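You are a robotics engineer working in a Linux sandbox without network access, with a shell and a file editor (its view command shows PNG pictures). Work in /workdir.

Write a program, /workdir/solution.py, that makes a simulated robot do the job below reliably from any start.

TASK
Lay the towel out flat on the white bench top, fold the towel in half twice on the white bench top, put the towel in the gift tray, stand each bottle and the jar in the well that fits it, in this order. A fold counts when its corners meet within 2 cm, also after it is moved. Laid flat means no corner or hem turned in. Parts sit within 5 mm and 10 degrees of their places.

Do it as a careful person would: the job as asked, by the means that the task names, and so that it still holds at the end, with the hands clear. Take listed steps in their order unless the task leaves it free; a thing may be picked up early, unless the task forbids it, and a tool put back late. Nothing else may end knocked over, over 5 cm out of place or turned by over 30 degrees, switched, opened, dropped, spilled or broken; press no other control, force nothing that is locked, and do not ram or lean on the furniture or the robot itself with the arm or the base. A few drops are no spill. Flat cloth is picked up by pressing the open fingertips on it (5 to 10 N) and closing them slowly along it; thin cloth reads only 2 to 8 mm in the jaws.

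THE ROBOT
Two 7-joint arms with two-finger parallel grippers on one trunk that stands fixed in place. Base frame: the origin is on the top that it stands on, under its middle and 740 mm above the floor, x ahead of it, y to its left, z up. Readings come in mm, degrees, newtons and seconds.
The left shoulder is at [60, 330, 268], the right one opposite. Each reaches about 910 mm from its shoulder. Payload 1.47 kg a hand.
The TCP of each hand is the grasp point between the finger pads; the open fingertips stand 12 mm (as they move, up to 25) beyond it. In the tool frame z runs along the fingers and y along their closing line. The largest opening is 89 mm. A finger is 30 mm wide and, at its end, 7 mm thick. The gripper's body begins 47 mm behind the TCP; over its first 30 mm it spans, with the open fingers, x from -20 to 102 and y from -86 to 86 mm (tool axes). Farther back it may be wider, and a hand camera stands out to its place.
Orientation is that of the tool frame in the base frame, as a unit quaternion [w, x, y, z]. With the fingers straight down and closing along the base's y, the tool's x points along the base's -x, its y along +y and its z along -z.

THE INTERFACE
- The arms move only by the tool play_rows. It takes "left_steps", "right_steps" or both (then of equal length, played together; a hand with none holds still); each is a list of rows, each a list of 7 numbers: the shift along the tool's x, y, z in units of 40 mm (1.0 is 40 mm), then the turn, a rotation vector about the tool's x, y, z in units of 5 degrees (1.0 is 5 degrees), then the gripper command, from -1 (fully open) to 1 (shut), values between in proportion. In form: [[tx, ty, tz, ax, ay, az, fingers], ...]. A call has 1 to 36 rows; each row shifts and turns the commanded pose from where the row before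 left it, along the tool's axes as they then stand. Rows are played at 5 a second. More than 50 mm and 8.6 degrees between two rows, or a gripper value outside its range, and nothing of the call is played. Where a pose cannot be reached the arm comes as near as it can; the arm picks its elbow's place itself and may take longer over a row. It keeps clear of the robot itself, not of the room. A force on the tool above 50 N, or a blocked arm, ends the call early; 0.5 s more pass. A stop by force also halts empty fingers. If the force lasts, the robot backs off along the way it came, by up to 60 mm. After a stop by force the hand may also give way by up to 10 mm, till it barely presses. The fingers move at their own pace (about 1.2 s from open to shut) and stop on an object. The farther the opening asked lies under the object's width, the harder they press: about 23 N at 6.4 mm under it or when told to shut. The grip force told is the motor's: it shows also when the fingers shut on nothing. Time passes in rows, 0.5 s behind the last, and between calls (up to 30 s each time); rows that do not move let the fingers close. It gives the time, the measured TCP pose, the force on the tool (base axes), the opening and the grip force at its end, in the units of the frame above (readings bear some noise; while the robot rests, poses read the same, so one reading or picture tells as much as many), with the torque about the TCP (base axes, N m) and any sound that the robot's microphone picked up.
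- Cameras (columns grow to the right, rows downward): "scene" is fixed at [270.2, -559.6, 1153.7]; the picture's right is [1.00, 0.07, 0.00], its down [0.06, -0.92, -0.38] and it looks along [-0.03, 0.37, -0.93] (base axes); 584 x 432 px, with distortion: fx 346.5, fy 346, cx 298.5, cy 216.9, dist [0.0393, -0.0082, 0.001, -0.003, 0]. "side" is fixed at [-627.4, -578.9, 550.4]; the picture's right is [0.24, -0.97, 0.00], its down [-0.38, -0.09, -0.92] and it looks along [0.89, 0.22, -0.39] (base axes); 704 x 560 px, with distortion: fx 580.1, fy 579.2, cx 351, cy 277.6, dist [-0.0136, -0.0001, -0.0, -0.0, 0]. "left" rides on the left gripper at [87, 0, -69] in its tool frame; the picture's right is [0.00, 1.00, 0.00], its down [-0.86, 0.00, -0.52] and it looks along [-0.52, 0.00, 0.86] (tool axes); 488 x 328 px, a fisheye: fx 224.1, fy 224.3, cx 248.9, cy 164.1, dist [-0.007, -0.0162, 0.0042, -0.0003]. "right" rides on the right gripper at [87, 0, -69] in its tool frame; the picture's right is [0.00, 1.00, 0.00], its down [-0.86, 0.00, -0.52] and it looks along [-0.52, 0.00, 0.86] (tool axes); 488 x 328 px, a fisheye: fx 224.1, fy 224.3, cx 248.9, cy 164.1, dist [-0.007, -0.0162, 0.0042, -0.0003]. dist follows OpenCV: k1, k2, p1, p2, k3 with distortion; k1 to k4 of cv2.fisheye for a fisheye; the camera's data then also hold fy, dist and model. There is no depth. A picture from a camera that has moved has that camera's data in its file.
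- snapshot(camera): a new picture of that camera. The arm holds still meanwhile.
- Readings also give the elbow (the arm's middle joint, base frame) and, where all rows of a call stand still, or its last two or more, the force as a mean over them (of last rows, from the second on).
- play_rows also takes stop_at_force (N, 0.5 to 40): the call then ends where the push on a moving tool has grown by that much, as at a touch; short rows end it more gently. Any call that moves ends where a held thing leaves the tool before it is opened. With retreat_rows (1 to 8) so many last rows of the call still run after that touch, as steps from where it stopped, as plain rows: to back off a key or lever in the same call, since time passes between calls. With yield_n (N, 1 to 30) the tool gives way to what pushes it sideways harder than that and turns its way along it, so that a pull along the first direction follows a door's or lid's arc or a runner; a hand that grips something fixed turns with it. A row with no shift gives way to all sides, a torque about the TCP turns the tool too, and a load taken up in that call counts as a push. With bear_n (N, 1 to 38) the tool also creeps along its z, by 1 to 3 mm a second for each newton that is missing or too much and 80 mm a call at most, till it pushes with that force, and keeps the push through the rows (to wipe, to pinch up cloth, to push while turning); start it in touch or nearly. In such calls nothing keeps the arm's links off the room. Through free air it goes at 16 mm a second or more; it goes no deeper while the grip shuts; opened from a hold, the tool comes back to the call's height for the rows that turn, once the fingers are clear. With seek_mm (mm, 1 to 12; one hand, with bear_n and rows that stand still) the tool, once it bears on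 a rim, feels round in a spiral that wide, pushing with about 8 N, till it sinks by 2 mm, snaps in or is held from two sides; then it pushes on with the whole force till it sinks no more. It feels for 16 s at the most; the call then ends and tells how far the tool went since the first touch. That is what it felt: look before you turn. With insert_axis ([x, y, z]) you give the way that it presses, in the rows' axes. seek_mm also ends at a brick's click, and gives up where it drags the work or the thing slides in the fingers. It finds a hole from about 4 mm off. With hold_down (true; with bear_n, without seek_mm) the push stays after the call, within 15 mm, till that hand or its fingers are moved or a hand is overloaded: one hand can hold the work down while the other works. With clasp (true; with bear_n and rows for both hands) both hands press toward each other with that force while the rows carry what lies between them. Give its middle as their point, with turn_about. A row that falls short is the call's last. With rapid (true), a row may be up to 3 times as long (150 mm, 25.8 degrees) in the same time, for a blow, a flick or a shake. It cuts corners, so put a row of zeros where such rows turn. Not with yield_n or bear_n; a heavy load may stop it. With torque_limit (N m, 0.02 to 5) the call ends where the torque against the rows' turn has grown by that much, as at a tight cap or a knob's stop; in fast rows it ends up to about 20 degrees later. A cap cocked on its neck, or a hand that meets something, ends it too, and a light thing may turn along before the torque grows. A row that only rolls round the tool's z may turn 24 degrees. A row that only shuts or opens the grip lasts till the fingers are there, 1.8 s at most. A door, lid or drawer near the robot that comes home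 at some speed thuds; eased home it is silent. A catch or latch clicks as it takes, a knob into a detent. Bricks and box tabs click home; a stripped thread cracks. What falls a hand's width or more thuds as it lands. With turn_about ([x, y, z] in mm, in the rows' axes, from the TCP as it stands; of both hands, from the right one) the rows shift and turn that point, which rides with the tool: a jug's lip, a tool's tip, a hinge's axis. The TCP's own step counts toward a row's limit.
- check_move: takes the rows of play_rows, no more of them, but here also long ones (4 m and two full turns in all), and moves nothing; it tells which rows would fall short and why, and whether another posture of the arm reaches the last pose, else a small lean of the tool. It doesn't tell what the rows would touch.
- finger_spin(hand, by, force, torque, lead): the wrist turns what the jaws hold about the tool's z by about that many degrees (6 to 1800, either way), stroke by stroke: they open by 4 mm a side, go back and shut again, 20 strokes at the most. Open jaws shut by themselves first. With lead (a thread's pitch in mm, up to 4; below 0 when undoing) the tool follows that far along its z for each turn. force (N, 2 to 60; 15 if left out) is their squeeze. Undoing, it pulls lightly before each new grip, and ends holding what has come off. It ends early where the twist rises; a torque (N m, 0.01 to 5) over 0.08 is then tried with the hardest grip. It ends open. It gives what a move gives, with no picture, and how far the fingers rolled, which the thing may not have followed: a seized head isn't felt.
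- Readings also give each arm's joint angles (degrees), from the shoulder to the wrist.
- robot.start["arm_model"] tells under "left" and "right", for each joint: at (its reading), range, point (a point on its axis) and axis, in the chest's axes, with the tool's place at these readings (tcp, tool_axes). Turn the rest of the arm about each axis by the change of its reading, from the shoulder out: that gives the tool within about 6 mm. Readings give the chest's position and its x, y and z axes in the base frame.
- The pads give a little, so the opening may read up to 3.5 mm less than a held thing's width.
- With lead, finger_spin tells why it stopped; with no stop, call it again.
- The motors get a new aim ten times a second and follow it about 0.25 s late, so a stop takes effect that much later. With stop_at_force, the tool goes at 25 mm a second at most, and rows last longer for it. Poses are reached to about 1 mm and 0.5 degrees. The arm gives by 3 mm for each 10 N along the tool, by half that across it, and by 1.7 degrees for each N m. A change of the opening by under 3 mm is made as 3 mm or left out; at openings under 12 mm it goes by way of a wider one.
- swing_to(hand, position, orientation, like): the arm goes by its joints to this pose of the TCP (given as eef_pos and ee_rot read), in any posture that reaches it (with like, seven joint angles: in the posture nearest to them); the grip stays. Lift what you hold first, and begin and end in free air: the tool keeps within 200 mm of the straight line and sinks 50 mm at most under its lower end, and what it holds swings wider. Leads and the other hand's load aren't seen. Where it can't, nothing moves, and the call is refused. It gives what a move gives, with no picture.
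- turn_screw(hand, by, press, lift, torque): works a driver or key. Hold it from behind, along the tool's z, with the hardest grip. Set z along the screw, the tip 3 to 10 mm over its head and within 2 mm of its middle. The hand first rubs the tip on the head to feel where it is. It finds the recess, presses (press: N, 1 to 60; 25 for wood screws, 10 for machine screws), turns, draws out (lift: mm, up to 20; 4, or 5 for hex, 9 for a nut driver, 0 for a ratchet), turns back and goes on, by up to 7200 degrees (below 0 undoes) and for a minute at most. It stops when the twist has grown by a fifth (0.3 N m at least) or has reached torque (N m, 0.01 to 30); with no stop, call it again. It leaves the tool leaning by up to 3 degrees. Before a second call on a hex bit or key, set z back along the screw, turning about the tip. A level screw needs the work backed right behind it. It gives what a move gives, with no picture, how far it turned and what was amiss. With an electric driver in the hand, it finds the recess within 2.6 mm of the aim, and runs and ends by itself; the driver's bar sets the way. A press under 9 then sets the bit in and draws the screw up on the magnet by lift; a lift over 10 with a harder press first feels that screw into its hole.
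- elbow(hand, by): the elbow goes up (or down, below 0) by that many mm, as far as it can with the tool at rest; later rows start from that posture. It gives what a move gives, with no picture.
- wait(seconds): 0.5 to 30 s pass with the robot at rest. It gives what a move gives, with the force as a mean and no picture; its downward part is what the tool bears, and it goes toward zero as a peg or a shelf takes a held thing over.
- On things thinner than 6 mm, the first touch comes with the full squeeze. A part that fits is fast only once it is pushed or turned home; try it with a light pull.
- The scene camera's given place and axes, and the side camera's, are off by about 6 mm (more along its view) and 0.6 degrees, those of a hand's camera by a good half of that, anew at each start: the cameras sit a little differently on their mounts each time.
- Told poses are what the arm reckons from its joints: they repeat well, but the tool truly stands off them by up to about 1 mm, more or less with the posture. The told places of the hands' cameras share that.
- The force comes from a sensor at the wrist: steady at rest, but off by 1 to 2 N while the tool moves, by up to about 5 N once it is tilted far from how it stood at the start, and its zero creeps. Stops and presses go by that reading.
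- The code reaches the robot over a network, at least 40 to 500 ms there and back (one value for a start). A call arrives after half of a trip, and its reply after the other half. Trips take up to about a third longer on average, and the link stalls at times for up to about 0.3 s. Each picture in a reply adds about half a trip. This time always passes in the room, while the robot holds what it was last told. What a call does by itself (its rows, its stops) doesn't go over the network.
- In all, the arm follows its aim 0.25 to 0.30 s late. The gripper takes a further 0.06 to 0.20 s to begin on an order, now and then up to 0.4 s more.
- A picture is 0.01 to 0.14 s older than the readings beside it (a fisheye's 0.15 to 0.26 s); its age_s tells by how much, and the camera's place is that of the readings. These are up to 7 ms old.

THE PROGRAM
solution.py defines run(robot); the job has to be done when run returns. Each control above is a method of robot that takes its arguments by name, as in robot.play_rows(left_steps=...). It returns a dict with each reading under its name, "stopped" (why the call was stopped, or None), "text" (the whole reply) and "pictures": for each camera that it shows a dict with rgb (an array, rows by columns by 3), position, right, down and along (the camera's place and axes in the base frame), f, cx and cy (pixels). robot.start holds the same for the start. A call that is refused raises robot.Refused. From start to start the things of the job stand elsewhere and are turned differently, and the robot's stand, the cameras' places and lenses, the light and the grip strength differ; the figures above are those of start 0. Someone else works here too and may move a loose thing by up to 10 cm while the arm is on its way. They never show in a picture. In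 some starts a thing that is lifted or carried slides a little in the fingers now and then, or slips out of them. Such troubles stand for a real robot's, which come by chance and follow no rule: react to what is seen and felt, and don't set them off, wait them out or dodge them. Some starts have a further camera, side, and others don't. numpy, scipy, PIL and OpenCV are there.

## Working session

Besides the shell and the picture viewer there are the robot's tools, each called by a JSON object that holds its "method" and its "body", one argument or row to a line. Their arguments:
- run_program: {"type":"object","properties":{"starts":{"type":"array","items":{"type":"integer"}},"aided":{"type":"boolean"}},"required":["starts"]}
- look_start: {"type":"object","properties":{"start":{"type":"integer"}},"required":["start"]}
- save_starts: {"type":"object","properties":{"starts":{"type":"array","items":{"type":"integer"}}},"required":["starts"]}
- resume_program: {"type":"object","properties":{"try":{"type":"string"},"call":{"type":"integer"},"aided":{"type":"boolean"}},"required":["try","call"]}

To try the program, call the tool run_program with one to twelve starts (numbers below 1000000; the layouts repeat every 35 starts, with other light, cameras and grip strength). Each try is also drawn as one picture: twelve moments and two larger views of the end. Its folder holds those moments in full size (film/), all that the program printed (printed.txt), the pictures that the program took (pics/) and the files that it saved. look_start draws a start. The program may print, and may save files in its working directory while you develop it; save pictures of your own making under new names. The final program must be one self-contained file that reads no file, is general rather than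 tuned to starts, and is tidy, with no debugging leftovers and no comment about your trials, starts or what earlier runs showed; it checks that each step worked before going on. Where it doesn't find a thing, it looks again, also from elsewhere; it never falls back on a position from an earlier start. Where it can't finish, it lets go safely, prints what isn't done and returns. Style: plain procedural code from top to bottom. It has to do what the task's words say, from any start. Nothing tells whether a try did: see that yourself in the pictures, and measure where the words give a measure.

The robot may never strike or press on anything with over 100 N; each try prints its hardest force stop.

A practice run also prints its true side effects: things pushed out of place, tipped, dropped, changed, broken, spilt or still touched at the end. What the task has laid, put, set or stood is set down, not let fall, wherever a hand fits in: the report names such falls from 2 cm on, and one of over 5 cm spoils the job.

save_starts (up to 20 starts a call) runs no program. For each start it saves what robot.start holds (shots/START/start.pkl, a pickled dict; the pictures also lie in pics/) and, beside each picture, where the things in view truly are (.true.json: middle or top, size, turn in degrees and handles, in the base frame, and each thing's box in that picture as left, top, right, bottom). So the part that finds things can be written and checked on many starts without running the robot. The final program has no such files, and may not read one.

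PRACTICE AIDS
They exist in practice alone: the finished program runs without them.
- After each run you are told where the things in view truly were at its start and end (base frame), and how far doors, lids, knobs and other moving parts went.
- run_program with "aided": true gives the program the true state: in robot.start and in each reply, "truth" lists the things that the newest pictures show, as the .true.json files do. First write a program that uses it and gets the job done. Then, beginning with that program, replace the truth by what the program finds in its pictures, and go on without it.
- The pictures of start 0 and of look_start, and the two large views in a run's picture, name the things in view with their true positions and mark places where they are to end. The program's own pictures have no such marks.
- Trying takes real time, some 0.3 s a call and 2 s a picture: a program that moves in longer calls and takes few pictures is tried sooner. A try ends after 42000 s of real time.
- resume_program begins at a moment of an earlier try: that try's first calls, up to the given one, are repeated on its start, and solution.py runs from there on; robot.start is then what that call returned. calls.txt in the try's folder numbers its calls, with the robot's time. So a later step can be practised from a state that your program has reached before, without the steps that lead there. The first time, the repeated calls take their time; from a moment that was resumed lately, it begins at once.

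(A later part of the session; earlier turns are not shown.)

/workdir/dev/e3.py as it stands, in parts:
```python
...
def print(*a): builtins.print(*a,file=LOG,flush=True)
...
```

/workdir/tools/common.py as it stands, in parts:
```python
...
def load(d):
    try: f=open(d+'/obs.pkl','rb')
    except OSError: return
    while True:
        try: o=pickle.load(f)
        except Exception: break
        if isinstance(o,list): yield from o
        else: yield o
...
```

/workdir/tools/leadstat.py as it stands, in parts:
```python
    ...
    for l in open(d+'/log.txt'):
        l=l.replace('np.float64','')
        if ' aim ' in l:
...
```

```bash
cd /workdir; sed 's/np.float64//g; s/, /,/g' runs/127_start454/log.txt | cut -c1-200 | head -80
```

```text
[c6 8s] tray [537.8,-312.9,44.9] ([537.0,-311.0,13.0],-45.0,0)
[c18 30s] mount [0.43,-0.05,0.26,-0.41,-0.02,-0.17] [[589.1,-165.9],[680.7,-257.2],[631.5,-208.0]]
[c20 32s] tray [535.3,-311.7,45.1] ([537.0,-311.0,13.0],-45.0,0)
[c25 38s] #0 look area 0.27 True ([[198,91,3],[144,203,4],[-9,67,3],[240,44,23]],0.27,58.0)
[c30 55s]  pinch True l [234,54,56,-124] gap 6.1/8N F[0,0,0]
[c31 56s]   SWIVEL l [234,54,56,-124] gap 6.1/7N F[0,0,0] [32 -8 27] -> [17 -9 43] err 1 room 121->137 1.2s
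[c34 68s]  let_go l [382,-249,36,-175] gap 4.3/28N F[0,2,5]
[c38 76s] #1 look area 0.48 True ([[456,44,3],[317,115,4],[243,-45,9],[381,-275,23]],0.48,39.0)
[c43 94s]  pinch True l [321,98,49,-172] gap 4.0/28N F[0,0,0] r [387,-272,52,-2] gap 3.2/6N F[0,0,0]
[c47 103s]  span 495 l [151,168,489,-137] gap 4.0/28N F[1,-1,0] r [508,-188,490,34] gap 3.2/5N F[-1,1,0]
[c49 114s]  let_go l [142,122,33,-137] gap 4.0/28N F[1,0,0] r [464,-197,34,34] gap 3.2/6N F[0,1,0]
[c56 125s] #2 look area 0.53 True ([[383,202,3],[121,124,3],[365,-122,5],[448,-202,21]],0.53,34.0)
[c61 144s]  pinch True l [373,186,49,-30] gap 4.7/3N F[1,-2,0] r [444,-198,49,13] gap 3.2/28N F[0,2,0]
[c66 152s]  span 385 l [190,129,490,6] gap 2.9/28N F[2,-1,0] r [469,-150,490,48] gap 3.2/28N F[-1,1,0]
[c68 160s]  let_go l [325,255,33,6] gap 2.9/28N F[0,0,0] r [597,-15,34,48] gap 2.9/28N F[0,1,0]
[c73 167s] #3 look area 0.99 True ([[328,276,3],[134,88,3],[446,-213,5],[635,-17,8]],1.0,9.0)
[c73 167s] plan1 ([381.4,35.4,46.9],[-90.0,-90.0],0,[98.0,97.5]) [[270,562,3],[0,566,3],[7,133,5],[279,137,8]]
[c75 173s] plan1 ([381.4,35.4,46.9],[-90.0,-90.0],0,[98.0,97.5]) [[270,562,3],[0,566,3],[7,133,5],[279,137,8]]
[c82 195s]  pinch True l [238,169,52,-35] gap 4.3/28N F[0,0,0] r [524,-98,48,-35] gap 6.1/6N F[0,1,0]
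[c89 210s] strip True len 437 w 134..136 [[-43,499,5],[-38,506,6],[-38,100,40],[-34,93,36]]
[c93 216s] tray [551.1,-308.4,45.5] ([552.0,-309.0,13.0],-45.0,0)
[c93 216s] end 19.3 [551.1,-308.4,45.5] [[-53,508,5],[-48,515,6],[-51,110,40],[-47,103,36]]
[c96 232s] take_end True r [490,-223,54,46] gap 6.1/7N F[0,1,0] [[-53,508,5],[-48,515,6],[-51,107,44],[-47,100,38]]
[c96 232s] landing [416.5,40.0]
[c98 236s] aim [10.5,409.6,40.0] [[-55,412,5],[-51,419,6],[-49,197,213],[-46,176,208]]
[c103 247s] FOLD2 [[-54,417,3],[-50,424,5],[-60,421,15],[-56,415,23]] 10
[c106 254s] packet True [9.5,315.6] [140.1,220.8] fill 0.96 136.1 true [8.6,317.1] 10
[c109 257s] #8 stagger 11.9 ([[0,0,3],[7,-4,5],[4,6,15],[-1,1,23]],10)
[c113 270s] gather True r [401,-107,38,1] gap 13.7/23N F[0,0,7] [[-42,414,3],[-34,421,4],[-46,419,14],[-44,410,23]] 15
[c116 281s] CARRY True [[3,143,17],[12,140,23],[5,140,37],[-1,132,54]] 16
[c118 284s] packet True [-25.1,32.4] [139.5,214.3] fill 0.89 89.7 true [-25.5,30.7] 16
[c122 293s]  slide [18.0,-30.3,-47.2] [[69,70,11],[75,61,11],[69,63,20],[60,59,29]] 15
[c124 295s] packet True [-33.1,-1.0] [145.3,218.5] fill 0.91 45.9 true [-32.7,-1.0] 15
[c126 298s] #11 stagger 15.3 ([[0,0,11],[6,-9,11],[1,-8,20],[-9,-11,29]],15)
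[c126 298s] PACK True 15
[c128 300s] tray [552.1,-308.8,45.6] ([553.0,-309.0,13.0],-45.0,0)
[c131 303s] look shampoo bottle ([736.4,-364.8,-8.2],0.0,0,0.0) ([737.0,-365.0,51.0],-10.0,0)
[c134 307s] look jar ([380.0,-572.9,-0.1],0.0,0,0.0) ([381.0,-573.0,23.0],-168.0,0)
[c137 310s] look conditioner bottle ([622.2,-504.0,0.0],0.0,0,0.0) ([623.0,-504.0,44.0],139.0,0)
[c139 313s] look conditioner bottle ([622.2,-504.3,0.0],0.0,0,0.0) ([623.0,-504.0,44.0],139.0,0)
[c147 327s] capd conditioner bottle -13.5
[c148 328s] take conditioner bottle ([622.2,-504.3,56.0,-15.0,0.0,0.0],32.0,180,'m',50.0,'ahead',-0.4) r [622,-504,75,-15] gap 31.0/16N F[0,0,-1]
[c150 333s] capd conditioner bottle -13.5
[c150 333s] well conditioner bottle True [604.7,-162.6,135.6] ([609.0,-62.0,87.0],110.0,0)
[c152 336s] capd conditioner bottle -13.5
[c155 342s] seat conditioner bottle True r [606,-162,60,-44] gap 46.8/0N F[0,0,0]
[c158 346s] tray [551.7,-308.9,45.5] ([553.0,-309.0,13.0],-45.0,0)
[c160 349s] look conditioner bottle ([605.6,-163.6,0.0],5.0,0,0.0) ([606.0,-163.0,49.0],109.0,0)
[c164 356s] look jar ([380.3,-572.4,-0.1],0.0,0,0.0) ([381.0,-573.0,23.0],-168.0,0)
[c172 366s] capd jar 16.0
[c173 367s] take jar ([380.3,-572.4,49.0,-30.1,0.0,0.0],46.0,195,'m',15.0,'ahead',0.2) r [380,-572,70,-30] gap 46.1/26N F[0,0,-1]
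[c175 372s] capd jar 15.5
[c175 372s] well jar True [696.8,-253.5,135.5] ([674.0,-157.0,65.0],-168.0,0)
[c177 374s] capd jar 16.5
[c180 381s] seat jar True r [698,-254,54,-29] gap 62.3/0N F[0,0,0]
[c183 385s] tray [551.5,-308.9,45.5] ([553.0,-309.0,13.0],-45.0,0)
[c185 387s] look jar ([697.7,-254.7,-0.0],5.0,0,0.0) ([698.0,-254.0,28.0],-167.0,0)
[c187 390s] look shampoo bottle ([736.4,-365.2,-8.5],0.0,0,0.0) ([737.0,-365.0,51.0],-10.0,0)
[c195 403s] capd shampoo bottle -6.0
[c196 404s] take shampoo bottle ([736.4,-365.2,74.0,-8.5,0.0,0.0],26.0,180,'m',19.4,'ahead',-0.0) r [737,-364,94,-8] gap 25.2/24N F[0,0,-1]
[c198 408s] capd shampoo bottle -7.0
[c198 408s] well shampoo bottle True [646.9,-204.5,135.5] ([654.0,-107.0,96.0],-46.0,0)
[c200 410s] capd shampoo bottle -6.0
[c203 417s] seat shampoo bottle True r [648,-204,79,-44] gap 41.0/0N F[0,0,0]
[c206 421s] tray [551.8,-308.9,45.5] ([553.0,-309.0,13.0],-45.0,0)
[c208 423s] look shampoo bottle ([648.2,-204.3,134.4],5.0,0,0.0) ([648.0,-205.0,56.0],-46.0,0)
[c210 425s] packet True [-33.3,-1.0] [144.9,218.2] fill 0.91 45.7 true [-33.4,-0.8] 15
[c212 429s] clear_hands
```

```bash
cd /workdir && python3 - <<'P'
import pickle
f=open('runs/127_start454/obs.pkl','rb')
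while True:
    try: o=pickle.load(f)
    except EOFError: break
    t=[ (x['name'],x.get('centre') or x.get('top'),x['yaw']) for x in (o['all'] or []) if 'tray' in x['name']]
    print(o['call'],o['tag'],t[:1])
    if o['call']>100: break
P
sed -n 25,50p runs/127_start454/joints.txt | cut -c1-200
```

```text
25 top [('tray', [515.0, -334.0, 5.0], -45.0)]
38 top [('tray', [515.0, -334.0, 5.0], -45.0)]
56 top [('tray', [530.0, -331.0, 5.0], -45.0)]
73 top [('tray', [530.0, -331.0, 5.0], -45.0)]
89 top [('tray', [530.0, -331.0, 5.0], -45.0)]
93 top [('tray', [530.0, -331.0, 5.0], -45.0)]
98 top [('tray', [530.0, -332.0, 5.0], -45.0)]
106 top [('tray', [530.0, -332.0, 5.0], -45.0)]
36 play_ 73s real 225 ('l', [380, -247, 145], [51, 44, 15, 68, -11, 69, -108]) ('r', [264, -535, 380], [-30, -36, -9, 123, -5, 92, -38]) wall [142, 550]
37 play_ 76s real 227 ('l', [429, -12, 400], [25, 19, 17, 63, 5, 107, -131]) ('r', [264, -535, 380], [-30, -36, -9, 123, -5, 92, -38]) wall [62, 550]
39 play_ 81s real 231 ('l', [320, 98, 130], [23, -15, 18, 149, 6, 45, -136]) ('r', [387, -274, 129], [-15, -19, 25, 152, 11, 46, 2]) wall [122, 445]
40 play_ 82s real 232 ('l', [320, 97, 60], [22, -3, 19, 153, 3, 30, -133]) ('r', [387, -272, 59], [-17, -7, 28, 156, 6, 30, 6]) wall [100, 449]
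41 play_ 83s real 236 ('l', [321, 98, 32], [22, 1, 19, 154, -1, 24, -129]) ('r', [389, -273, 36], [-18, -2, 28, 157, 2, 23, 9]) wall [89, 454]
42 play_ 94s real 306 ('l', [323, 96, 27], [21, 2, 19, 154, -2, 22, -128]) ('r', [388, -271, 30], [-18, 0, 28, 157, 0, 22, 11]) wall [86, 453]
43 play_ 94s real 313 ('l', [320, 97, 49], [22, -1, 19, 154, 1, 27, -131]) ('r', [386, -271, 52], [-17, -5, 28, 157, 6, 28, 7]) wall [97, 450]
44 play_ 98s real 332 ('l', [202, 119, 490], [18, -35, 18, 100, 11, 113, -99]) ('r', [458, -140, 490], [-3, 2, 30, 70, -1, 107, -7]) wall [171, 320]
45 wait 99s real 338 ('l', [202, 118, 490], [18, -35, 18, 100, 11, 113, -98]) ('r', [458, -141, 489], [-3, 2, 30, 70, -1, 107, -7]) wall [172, 320]
46 play_ 102s real 356 ('l', [151, 168, 489], [21, -47, 14, 106, 11, 118, -100]) ('r', [508, -188, 490], [-5, 9, 27, 61, -4, 109, -13]) wall [183, 316]
47 wait 103s real 362 ('l', [151, 167, 489], [21, -46, 14, 106, 11, 118, -100]) ('r', [507, -187, 489], [-5, 9, 27, 61, -4, 109, -13]) wall [183, 316]
48 play_ 110s real 395 ('l', [307, 289, 265], [12, -46, -2, 148, -1, 78, -126]) ('r', [629, -32, 265], [10, 39, 29, 58, -18, 85, 2]) wall [53, 126]
49 play_ 114s real 419 ('l', [142, 122, 33], [45, -25, 34, 177, 30, 27, -87]) ('r', [464, -197, 33], [-10, 14, 28, 138, -13, 29, -5]) wall [141, 356]
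50 play_ 116s real 433 ('l', [142, 122, 33], [45, -25, 34, 177, 30, 27, -87]) ('r', [463, -198, 33], [-11, 14, 28, 138, -13, 29, -5]) wall [141, 357]
51 play_ 119s real 437 ('l', [142, 122, 149], [45, -53, 24, 168, 21, 63, -86]) ('r', [464, -197, 149], [-13, -2, 31, 133, 2, 48, -17]) wall [124, 351]
52 play_ 120s real 438 ('l', [248, 171, 306], [25, -48, 9, 142, 7, 85, -80]) ('r', [408, -123, 262], [-8, -22, 34, 131, 15, 62, -20]) wall [150, 364]
53 play_ 122s real 440 ('l', [274, 271, 442], [13, -42, 0, 116, 0, 106, -73]) ('r', [355, -49, 355], [-2, -30, 34, 121, 20, 72, -16]) wall [85, 377]
54 play_ 123s real 441 ('l', [275, 329, 510], [8, -36, -3, 100, -2, 116, -70]) ('r', [327, -12, 400], [0, -31, 36, 114, 21, 76, -12]) wall [60, 384]
56 swing 125s real 443 ('l', [275, 329, 510], [8, -36, -3, 100, -2, 116, -70]) ('r', [328, -13, 400], [48, -23, 1, 116, 0, 72, 5]) wall [60, 382]
57 play_ 130s real 446 ('l', [372, 187, 130], [0, -17, 25, 150, 10, 45, -12]) ('r', [446, -198, 130], [31, -3, -12, 138, -1, 45, 7]) wall [72, 367]
58 play_ 131s real 447 ('l', [373, 187, 59], [-2, -5, 27, 154, 4, 30, -8]) ('r', [444, -198, 61], [30, 5, -11, 141, 2, 32, 5]) wall [65, 366]
59 play_ 133s real 451 ('l', [373, 187, 33], [-2, 0, 27, 155, 0, 23, -5]) ('r', [445, -198, 33], [30, 10, -10, 141, 4, 28, 3]) wall [59, 363]
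60 play_ 143s real 515 ('l', [375, 184, 28], [-2, 2, 26, 154, -1, 22, -4]) ('r', [447, -195, 27], [30, 11, -10, 141, 4, 26, 3]) wall [58, 362]
61 play_ 144s real 522 ('l', [373, 186, 49], [-2, -2, 27, 154, 3, 27, -7]) ('r', [444, -197, 49], [30, 7, -11, 141, 2, 30, 4]) wall [64, 364]
62 play_ 147s real 541 ('l', [215, 135, 467], [0, -42, 23, 106, 17, 112, 26]) ('r', [462, -154, 466], [31, -1, -8, 78, 0, 102, -19]) wall [207, 325]
63 play_ 148s real 548 ('l', [193, 123, 490], [-1, -43, 25, 101, 19, 117, 33]) ('r', [464, -145, 489], [31, 2, -7, 69, 0, 107, -23]) wall [230, 318]
```

```bash
cd /workdir && cat src/p5_flatten.py
```

```text
# ---------------------------------------------------------------- laying the towel flat

TOUCH_Z = 28.0      # height of the TCP when the shut fingertips rest on one layer of cloth
TIP_INSET = 16.0    # how far inside a corner the middle of the jaws is set
PINCH_GAP = 46.0


def bench_margin(points, nearer=0):
    """How far points are inside the free part of the bench: left of the tray, away from the columns and the mast."""
    along, across = to_frame(known["bench"], points)
    posts = [(SHOULDER["left"][:2], 200), (SHOULDER["right"][:2], 200), (np.zeros(2), 150)]
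    return min((BENCH_SIZE[0] / 2 - abs(along)).min(), (BENCH_SIZE[1] / 2 - abs(across)).min(),
               (to_frame(known["tray"], points)[1] - TRAY_SIDE).min(),
               *(np.linalg.norm(points - post, axis=-1).min() - room + nearer for post, room in posts))


def outline_of(frame, width, depth):
    """The corners of a cloth in a frame: far left, far right, near left, near right."""
    return to_base(frame, np.array([1, 1, -1, -1]) * depth / 2, np.array([1, -1, 1, -1]) * width / 2)


def place_for(width, depth):
    """A frame for a cloth of this size, with room round it and each half within one hand's reach."""
    if (width, depth) not in known["places"]:
        best = (-np.inf, None)
        for x, y, angle in itertools.product(range(340, 501, 20), range(-100, 301, 20), range(-45, 46, 15)):
            frame = np.array([x, y, angle], float)
            corners = outline_of(frame, width, depth)
            margin = bench_margin(corners) - 20
            for hand, own in (("left", corners[0::2]), ("right", corners[1::2])):
                radii = np.linalg.norm(own - SHOULDER[hand][:2], axis=1)
                margin = min(margin, 690 - radii.max())
            margin = min(margin, BACK_WALL - 65 - to_frame(known["bench"], corners)[0].max())
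            score = min(margin, 40) - 0.3 * abs(angle - known["bench"][2]) - 0.05 * np.hypot(x - 410, y)
            best = max(best, (score, frame), key=lambda entry: entry[0])
        known["places"][width, depth] = best[1]
    return known["places"][width, depth]


def pinch(grips, gap=PINCH_GAP, force=7):
    """Press the open fingertips on the cloth at these poses and close them slowly. True if each hand has cloth."""
    travel({hand: raised(hand, p, 130) for hand, p in grips.items()}, {hand: gap for hand in grips}, 130)
    go({hand: [at_height(p, 60)] for hand, p in grips.items()})
    move({hand: [p] for hand, p in grips.items()}, step=14)
    openings = np.concatenate([np.full(4, gap), np.linspace(gap, 0, 10), np.zeros(2)])
    for _ in range(3):
        stopped = play({hand: np.tile(pose_of(hand), (len(openings), 1)) for hand in grips},
                       {hand: openings for hand in grips}, bear_n=force)
        if not let_slip(stopped):
            break
        openings = np.concatenate([np.linspace(max(gap_of(hand) for hand in grips), 0, 8), np.zeros(2)])
    go({hand: [at_height(pose_of(hand), pose_of(hand)[2] + 25)] for hand in grips})
    missed = [p[:2] for hand, p in grips.items() if not holding([hand])]
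    known["missed"] = known["missed"] + missed if missed else []
    return not missed


def holding(hands):
    return all(gap_of(hand) > 1.2 for hand in hands)


def let_go(hands, gap=PINCH_GAP):
    """Open the fingers where they are and lift them clear."""
    set_fingers({hand: gap for hand in hands}, 4)
    go({hand: [at_height(pose_of(hand), pose_of(hand)[2] + 30), raised(hand, pose_of(hand), 150)] for hand in hands})


def put_down(hands):
    """Lower whatever cloth the hands still have onto the bench and let it go."""
    if any(holding([hand]) for hand in hands):
        go({hand: [at_height(pose_of(hand), min(pose_of(hand)[2], 100))] for hand in hands})
        move({hand: [at_height(pose_of(hand), TOUCH_Z + 8)] for hand in hands}, step=12, stop_at_force=5)
    let_go(hands)


def tip_grips(hand, corner):
    """The two poses that take a corner with one finger before its tip, or farther in after repeated misses there."""
    misses = sum(np.linalg.norm(corner["tip"] - point) < 70 for point in known["missed"])
    point = corner["tip"] + np.clip(misses, 1, 3) * TIP_INSET * direction(corner["inward"])
    return [pose(point, TOUCH_Z + 5, unwound(hand, point, corner["inward"] + turn)) for turn in (90, -90)]


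def beside_tray(p):
    """How far the fingers at this pose are from coming down on the tray."""
    return to_frame(known["tray"], p)[1] - TRAY_SIDE - 30


def grip_margin(hand, grip):
    return min(way_margin({hand: [grip]}), beside_tray(grip))


def slant(depth, lead):
    """(distance left to go, height) along the way down that draws a hanging cloth of this depth out on the bench.

    The way is longer by lead and flat where the cloth first touches down, which keeps its lower end from turning under.
    """
    low, left = TOUCH_Z + 5, min(lead, 0.45 * lead)
    return [(depth + 10 + lead, depth + 40), (depth + 10 + left, depth + 14), (depth - 40 + left, depth - 16),
            (0.65 * (depth + min(lead, 0)), low + 0.62 * depth), (25, low + 12), (0, low)]


def drawing_way(hand, turn):
    """The worth of the best way down for a hand that draws the hanging towel out, its yaw turned so from the cloth."""
    if (hand, turn) not in known["places"]:
        plans, usual = [], place_for(540, 200)
        for slew, shift, end in itertools.product((0, -20, 20, -40), (0, -40, -80), (310, 270, 230, 190)):
            frame = np.array([*to_base(usual, shift, SIDE[hand] * (270 - end)), usual[2] + slew])
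            for lead in (110, 55, 0, -60) if bench_margin(outline_of(frame, 540, 120)) > 0 else ():
                yaw = unwound(hand, to_base(frame, 0, -SIDE[hand] * 270), frame[2] + 90 * SIDE[hand] + turn)
                way = [pose(to_base(frame, 0, SIDE[hand] * (back - 270)), z, yaw)
                       for back, z in slant(TOWEL_DIAGONAL + 10, lead)]
                margin = min(way_margin({hand: way}), bench_margin(way[0][:2]) - 30)
                plans.append((10 * min(margin, 5) + lead / 2 - abs(end - 270) / 2 + shift / 4 - abs(slew), way))
                if margin > 5:
                    break
        known["places"][hand, turn] = max(plans, key=lambda plan: plan[0])
    return known["places"][hand, turn]


def plan_one_hand(corner):
    """The best way for one hand to hang the towel from this corner and draw it out across the bench."""
    plans = []
    for hand in HANDS:
        for grip, turn in zip(tip_grips(hand, corner), (90, -90)):
            worth, down = drawing_way(hand, turn)
            way = [at_height(grip, 200), *down]
            margin = min(grip_margin(hand, grip), way_margin({hand: way}), bench_margin(down[0][:2]) - 30)
            plans.append((10 * min(margin, 5) + worth - abs(down[0][3] - grip[3]) / 10, margin, hand, grip, way))
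    return max(plans, key=lambda plan: plan[0])[1:]


def spread_with_one_hand(hand, grip, way):
    """Hang the towel from one point and draw it out. Returns where it lies then, if it was held to the end."""
    if not pinch({hand: grip}):
        return let_go([hand])
    go({hand: way[:2]})
    shake = [at_height(way[1], way[1][2] - drop) for drop in (45, 90, 45, 0, 45, 90, 45, 0, 0, 0, 0)]
    go({hand: shake}, step=49)
    go({hand: way[2:]}, step=35)
    kept = holding([hand])
    let_go([hand])
    if kept:
        drawn = way[-1][:2] - way[1][:2]
        return {"centre": way[-1][:2] - 230 * unit(drawn), "axis": heading(drawn), "held": [way[-1][:2]], "span": 0}


def side_by_side(frame, along, span, z, yaws):
    """Poses of both hands, span apart across a frame."""
    return {hand: pose(to_base(frame, along, SIDE[hand] * span / 2), z, frame[2] + yaws[hand]) for hand in HANDS}


def joined(steps):
    return {hand: [step[hand] for step in steps] for hand in steps[0]}


def laying_way(frame, span, depth, trail, yaws, lead):
    """Both hands come down at a slant, so that the hanging cloth is drawn out toward the side trail of them."""
    return joined([side_by_side(frame, trail * (back + 11 - depth / 2), span, z, yaws)
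                   for back, z in slant(depth, lead)])


def laying_margin(way):
    return min(way_margin(way), beside_tray(way["right"][-1]))


def plan_laying(start, span, size, trail, yaws):
    """The frame and the way that lay a cloth of this size (width, depth), which hangs across the frame start."""
    best, usual = (-np.inf,), place_for(*size)
    for side, slew, shift, aside in itertools.product((trail, -trail), (0, -15), range(-100, 81, 20), (0, -40, 40)):
        frame = np.array([*to_base(usual, shift, aside), usual[2] + slew])
        corners = outline_of(frame, *size)
        place = 10 * min(bench_margin(corners, 45) - 15, 0) + min(bench_margin(corners), 25) / 2 \
            - np.hypot(shift, aside) / 4 + 2 * slew + 150 * (side == trail)
        for lead in 90, 60, 45, 30, 15, 0, -30, -60, -120:
            worth = place + np.interp(lead, (-120, 15, 60, 90), (-400, 0, 70, 85))
            if worth > best[0]:
                way = laying_way(frame, span, size[1], side, yaws, lead)
                best = max(best, (worth + 40 * min(laying_margin(way), 0), frame, way), key=lambda plan: plan[0])
    _, frame, way = best
    top = (way["left"][0] + way["right"][0]) / 2
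    steps = np.linspace(start, [*top[:2], frame[2]], 5)[1:]
    return frame, joined([side_by_side(step, 0, span, top[2], yaws) for step in steps]), way


def aloft():
    """The frame across which two hands hold the towel up to pull it taut."""
    frame = place_for(TOWEL_LONG, TOWEL_SHORT)
    return np.array([*to_base(frame, -100, 0), frame[2]])


def plan_two_hands(a, b):
    """The best way for two hands to take these corners and hold them up side by side, or None."""
    frame, plans = place_for(TOWEL_LONG, TOWEL_SHORT), []
    for corners in ({"left": a, "right": b}, {"left": b, "right": a}):
        line = heading(corners["left"]["tip"] - corners["right"]["tip"])
        if abs(wrap(line - 90)) > 105:
            continue
        turn = wrap(frame[2] + 90 - line)
        leans = {hand: wrap(corners[hand]["inward"] - line - 90 - 90 * SIDE[hand]) for hand in HANDS}
        for pair in itertools.product(*(tip_grips(hand, corners[hand]) for hand in HANDS)):
            grips = dict(zip(HANDS, pair))
            span = np.linalg.norm(pair[0][:2] - pair[1][:2])
            middle = (pair[0][:2] + pair[1][:2]) / 2
            yaws = {hand: grips[hand][3] + turn - frame[2] + np.clip(leans[hand], -45, 45) - leans[hand]
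                    for hand in HANDS}
            steps = []
            for part in (0.25, 0.5, 0.75, 1):
                here = np.array([*(middle + part * (aloft()[:2] - middle)), line - 90 + part * turn])
                steps.append(side_by_side(here, 0, span - 10, 30 + 460 * min(1, 0.15 + part), yaws))
                for hand in HANDS:
                    steps[-1][hand][3] = grips[hand][3] + part * (frame[2] + yaws[hand] - grips[hand][3])
            lift, taut = joined(steps), side_by_side(aloft(), 0, 420, 490, yaws)
            laid = max(way_margin(laying_way(frame, 410, TOWEL_SHORT, trail, yaws, 0)) for trail in (1, -1))
            margin = min(way_margin({hand: [grips[hand], *lift[hand], taut[hand]] for hand in HANDS}), laid + 60,
                         *(grip_margin(hand, grips[hand]) for hand in HANDS))
            trail = 1 if leans["left"] > leans["right"] else -1
            plans.append((min(margin, 25) + min(laid, 25) - abs(turn) / 20, margin, grips, lift, yaws, trail))
    best = max(plans, key=lambda plan: plan[0], default=None)
    return best[2:] if best and best[1] > 0 and best_route(best[2], 130)[0] > 10 else None


def pull_taut(frame, z, yaws):
    """Move the hands apart until the cloth between them is taut. Returns how far apart they are then."""
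    def tension():
        return (force_on("right") - force_on("left"))[:2] @ direction(frame[2] + 90) / 2

    known["reading"] = known["robot"].wait(seconds=0.5)
    slack = tension()
    for _ in range(4):
        stopped = move(joined([side_by_side(frame, 0, 505, z, yaws)]), step=10, stop_at_force=2.0)
        known["reading"] = known["robot"].wait(seconds=0.5)
        if not stopped or not holding(HANDS) or tension() - slack > 0.7:
            break
    span = np.linalg.norm(pose_of("left")[:2] - pose_of("right")[:2])
    return span - 4 - 4 * max(tension() - slack, 0)


def spread_with_two_hands(grips, lift, yaws, trail):
    """Hang the towel taut between two points and lay it down. Returns where it lies, if it was held to the end."""
    if not pinch(grips):
        return put_down(HANDS)
    go(lift)
    span = pull_taut(aloft(), lift["left"][-1][2], yaws) if holding(HANDS) else 0
    if not holding(HANDS):
        return put_down(HANDS)
    size = ((TOWEL_SHORT, TOWEL_LONG), (TOWEL_LONG, TOWEL_SHORT), (TOWEL_DIAGONAL, 225))[np.digitize(span, (320, 440))]
    for slack in 0, 40, 80:
        frame, over, way = plan_laying(aloft(), span - slack, size, trail, yaws)
        if min(way_margin(over), laying_margin(way)) > -5:
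            break
    else:
        return put_down(HANDS)
    go({hand: over[hand] + way[hand][:1] * 5 for hand in HANDS}, step=30)
    go(way, step=30)
    kept = holding(HANDS)
    let_go(HANDS)
    if kept:
        return {"centre": frame[:2], "axis": frame[2] + (90 if span > 320 else 0),
                "held": [way[hand][-1][:2] for hand in HANDS], "span": span}


def edge_between(a, b):
    """'long' or 'short' if two corners look like the ends of that edge of the towel, else None."""
    gap = b["tip"] - a["tip"]
    length = np.linalg.norm(gap)
    aims = [max((way @ unit(gap) * sign, run) for run, way in corner["edges"]) for corner, sign in ((a, 1), (b, -1))]
    aligned = [cosine > 0.96 for cosine, _ in aims]
    seen = sum(run for cosine, run in aims if cosine > 0.96)
    if all(aligned) or seen > 0.55 * length:
        if TOWEL_SHORT + 35 < length < TOWEL_LONG + 25:
            return "long"
        if abs(length - TOWEL_SHORT) < 35:
            return "short"
    return None


def ranked_pairs(corners, last):
    """Pairs of corners, the most promising first."""
    pairs = []
    for a, b in itertools.combinations(corners, 2):
        edge = edge_between(a, b)
        length = np.linalg.norm(a["tip"] - b["tip"])
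        worth = {"long": 3.0, "short": 1.2, None: 0.2 if length > TOWEL_LONG + 25 else 0.5 + length / 600}[edge]
        if last and last["span"] and (a["held"] and b["held"] or edge == "short" and last["span"] < 320):
            worth *= 0.05
        elif last and last["span"] > TOWEL_LONG and not a["held"] and not b["held"]:
            worth *= 0.2
        pairs.append((worth * a["trust"] * b["trust"], a, b))
    return sorted(pairs, key=lambda pair: -pair[0])


def off_the_rim(point):
    """How far a point, in the bay or outside the tray, is from the tray's rim and its block of wells."""
    along, across = to_frame(known["tray"], point)
    inside = min(BAY_END - BAY_ALONG - abs(along - BAY_ALONG), RIM_INSIDE - abs(across))
    return max(inside, abs(along) - TRAY_SHAPE[0] / 2, abs(across) - TRAY_SIDE)


def lies_flat(towel):
    """Whether the towel lies flat on the bench, clear of the tray and with nothing turned in."""
    tips = np.array([corner["tip"] for corner in corners_of(towel) if abs(corner["angle"] - 90) < 25], np.float32)
    if len(tips) != 4 or not towel["whole"] or min(map(off_the_rim, towel["outline"][::3])) <= 0:
        return False
    sides = np.linalg.norm(np.roll(tips, -1, 0) - tips, axis=1)
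    wanted = np.roll([TOWEL_LONG, TOWEL_SHORT] * 2, int(sides[0] < sides[1]))
    astray = max(abs(cv2.pointPolygonTest(tips, tuple(point), True)) for point in towel["outline"][::5])
    return abs(sides / wanted - 1).max() < 0.05 and astray < 12 and towel["area"] > 0.95 * TOWEL_LONG * TOWEL_SHORT


def fetch(towel, attempt):
    """Lift a towel whose corners cannot be taken, as in the tray, by any part and heap it on the free bench."""
    outline, goal = towel["outline"], place_for(TOWEL_LONG, TOWEL_SHORT)
    inside = towel["centre"] + np.concatenate([part * (outline[::40] - towel["centre"]) for part in (0.3, 0.6, 0.85)])
    options = []
    for hand, point in itertools.product(HANDS, inside):
        grip = pose(point, TOUCH_Z + 15, bearing(hand, point) + wrap(37 * attempt) / 3)
        heap = to_base(goal, -40, 100 * SIDE[hand])
        way = [at_height(grip, 420), pose(heap, 420, grip[3]), pose(heap, 90, grip[3])]
        margin = min(way_margin({hand: [grip, *way]}), off_the_rim(point) - 40)
        options.append((min(margin, 20) - np.linalg.norm(point - towel["centre"]) / 20, margin, hand, grip, way))
    _, margin, hand, grip, way = max(options, key=lambda option: option[0])
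    if margin < -15:
        raise Trouble("no part of the towel is within reach")
    if pinch({hand: grip}, 56):
        go({hand: way}, step=35)
    let_go([hand])


def spread_once(towel, last, attempt):
    """Take the best two corners, or else the best one, and spread the towel from them."""
    corners = corners_of(towel)
    for corner in corners:
        corner["held"] = bool(last) and any(np.linalg.norm(corner["tip"] - p) < 50 for p in last["held"])
        corner["trust"] = max(corner["likeness"], 0.35 * (corner["held"] and corner["angle"] < 135))
    for worth, a, b in ranked_pairs(corners, last)[:6]:
        plan = plan_two_hands(a, b) if worth > 0.06 else None
        if plan:
            return spread_with_two_hands(*plan)
    for corner in corners:
        corner["worth"] = corner["likeness"] * (0.3 if corner["held"] else 1) + (150 - corner["angle"]) / 600
    middle = {"tip": towel["centre"], "inward": 37.0 * attempt, "worth": 0}
    for corner in sorted(corners + [middle], key=lambda c: -c["worth"]):
        margin, hand, grip, way = plan_one_hand(corner)
        if margin > 0 and best_route({hand: grip}, 130)[0] > 10:
            return spread_with_one_hand(hand, grip, way)
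    return fetch(towel, attempt)


def lay_flat():
    """Spread the towel until it lies flat where both hands can fold it. Returns the plan for that fold."""
    last = None
    for attempt in range(14):
        towel = look_at_towel(last["centre"], last["axis"]) if last else look_at_towel()
        if lies_flat(towel) and plan_first_fold(towel["outline"]):
            outline = measure_towel(towel)
            plan = None if outline is None else plan_first_fold(outline)
            if plan:
                return plan
            last = None
        else:
            last = spread_once(towel, last, attempt)
    raise Trouble("the towel would not lie flat")
```

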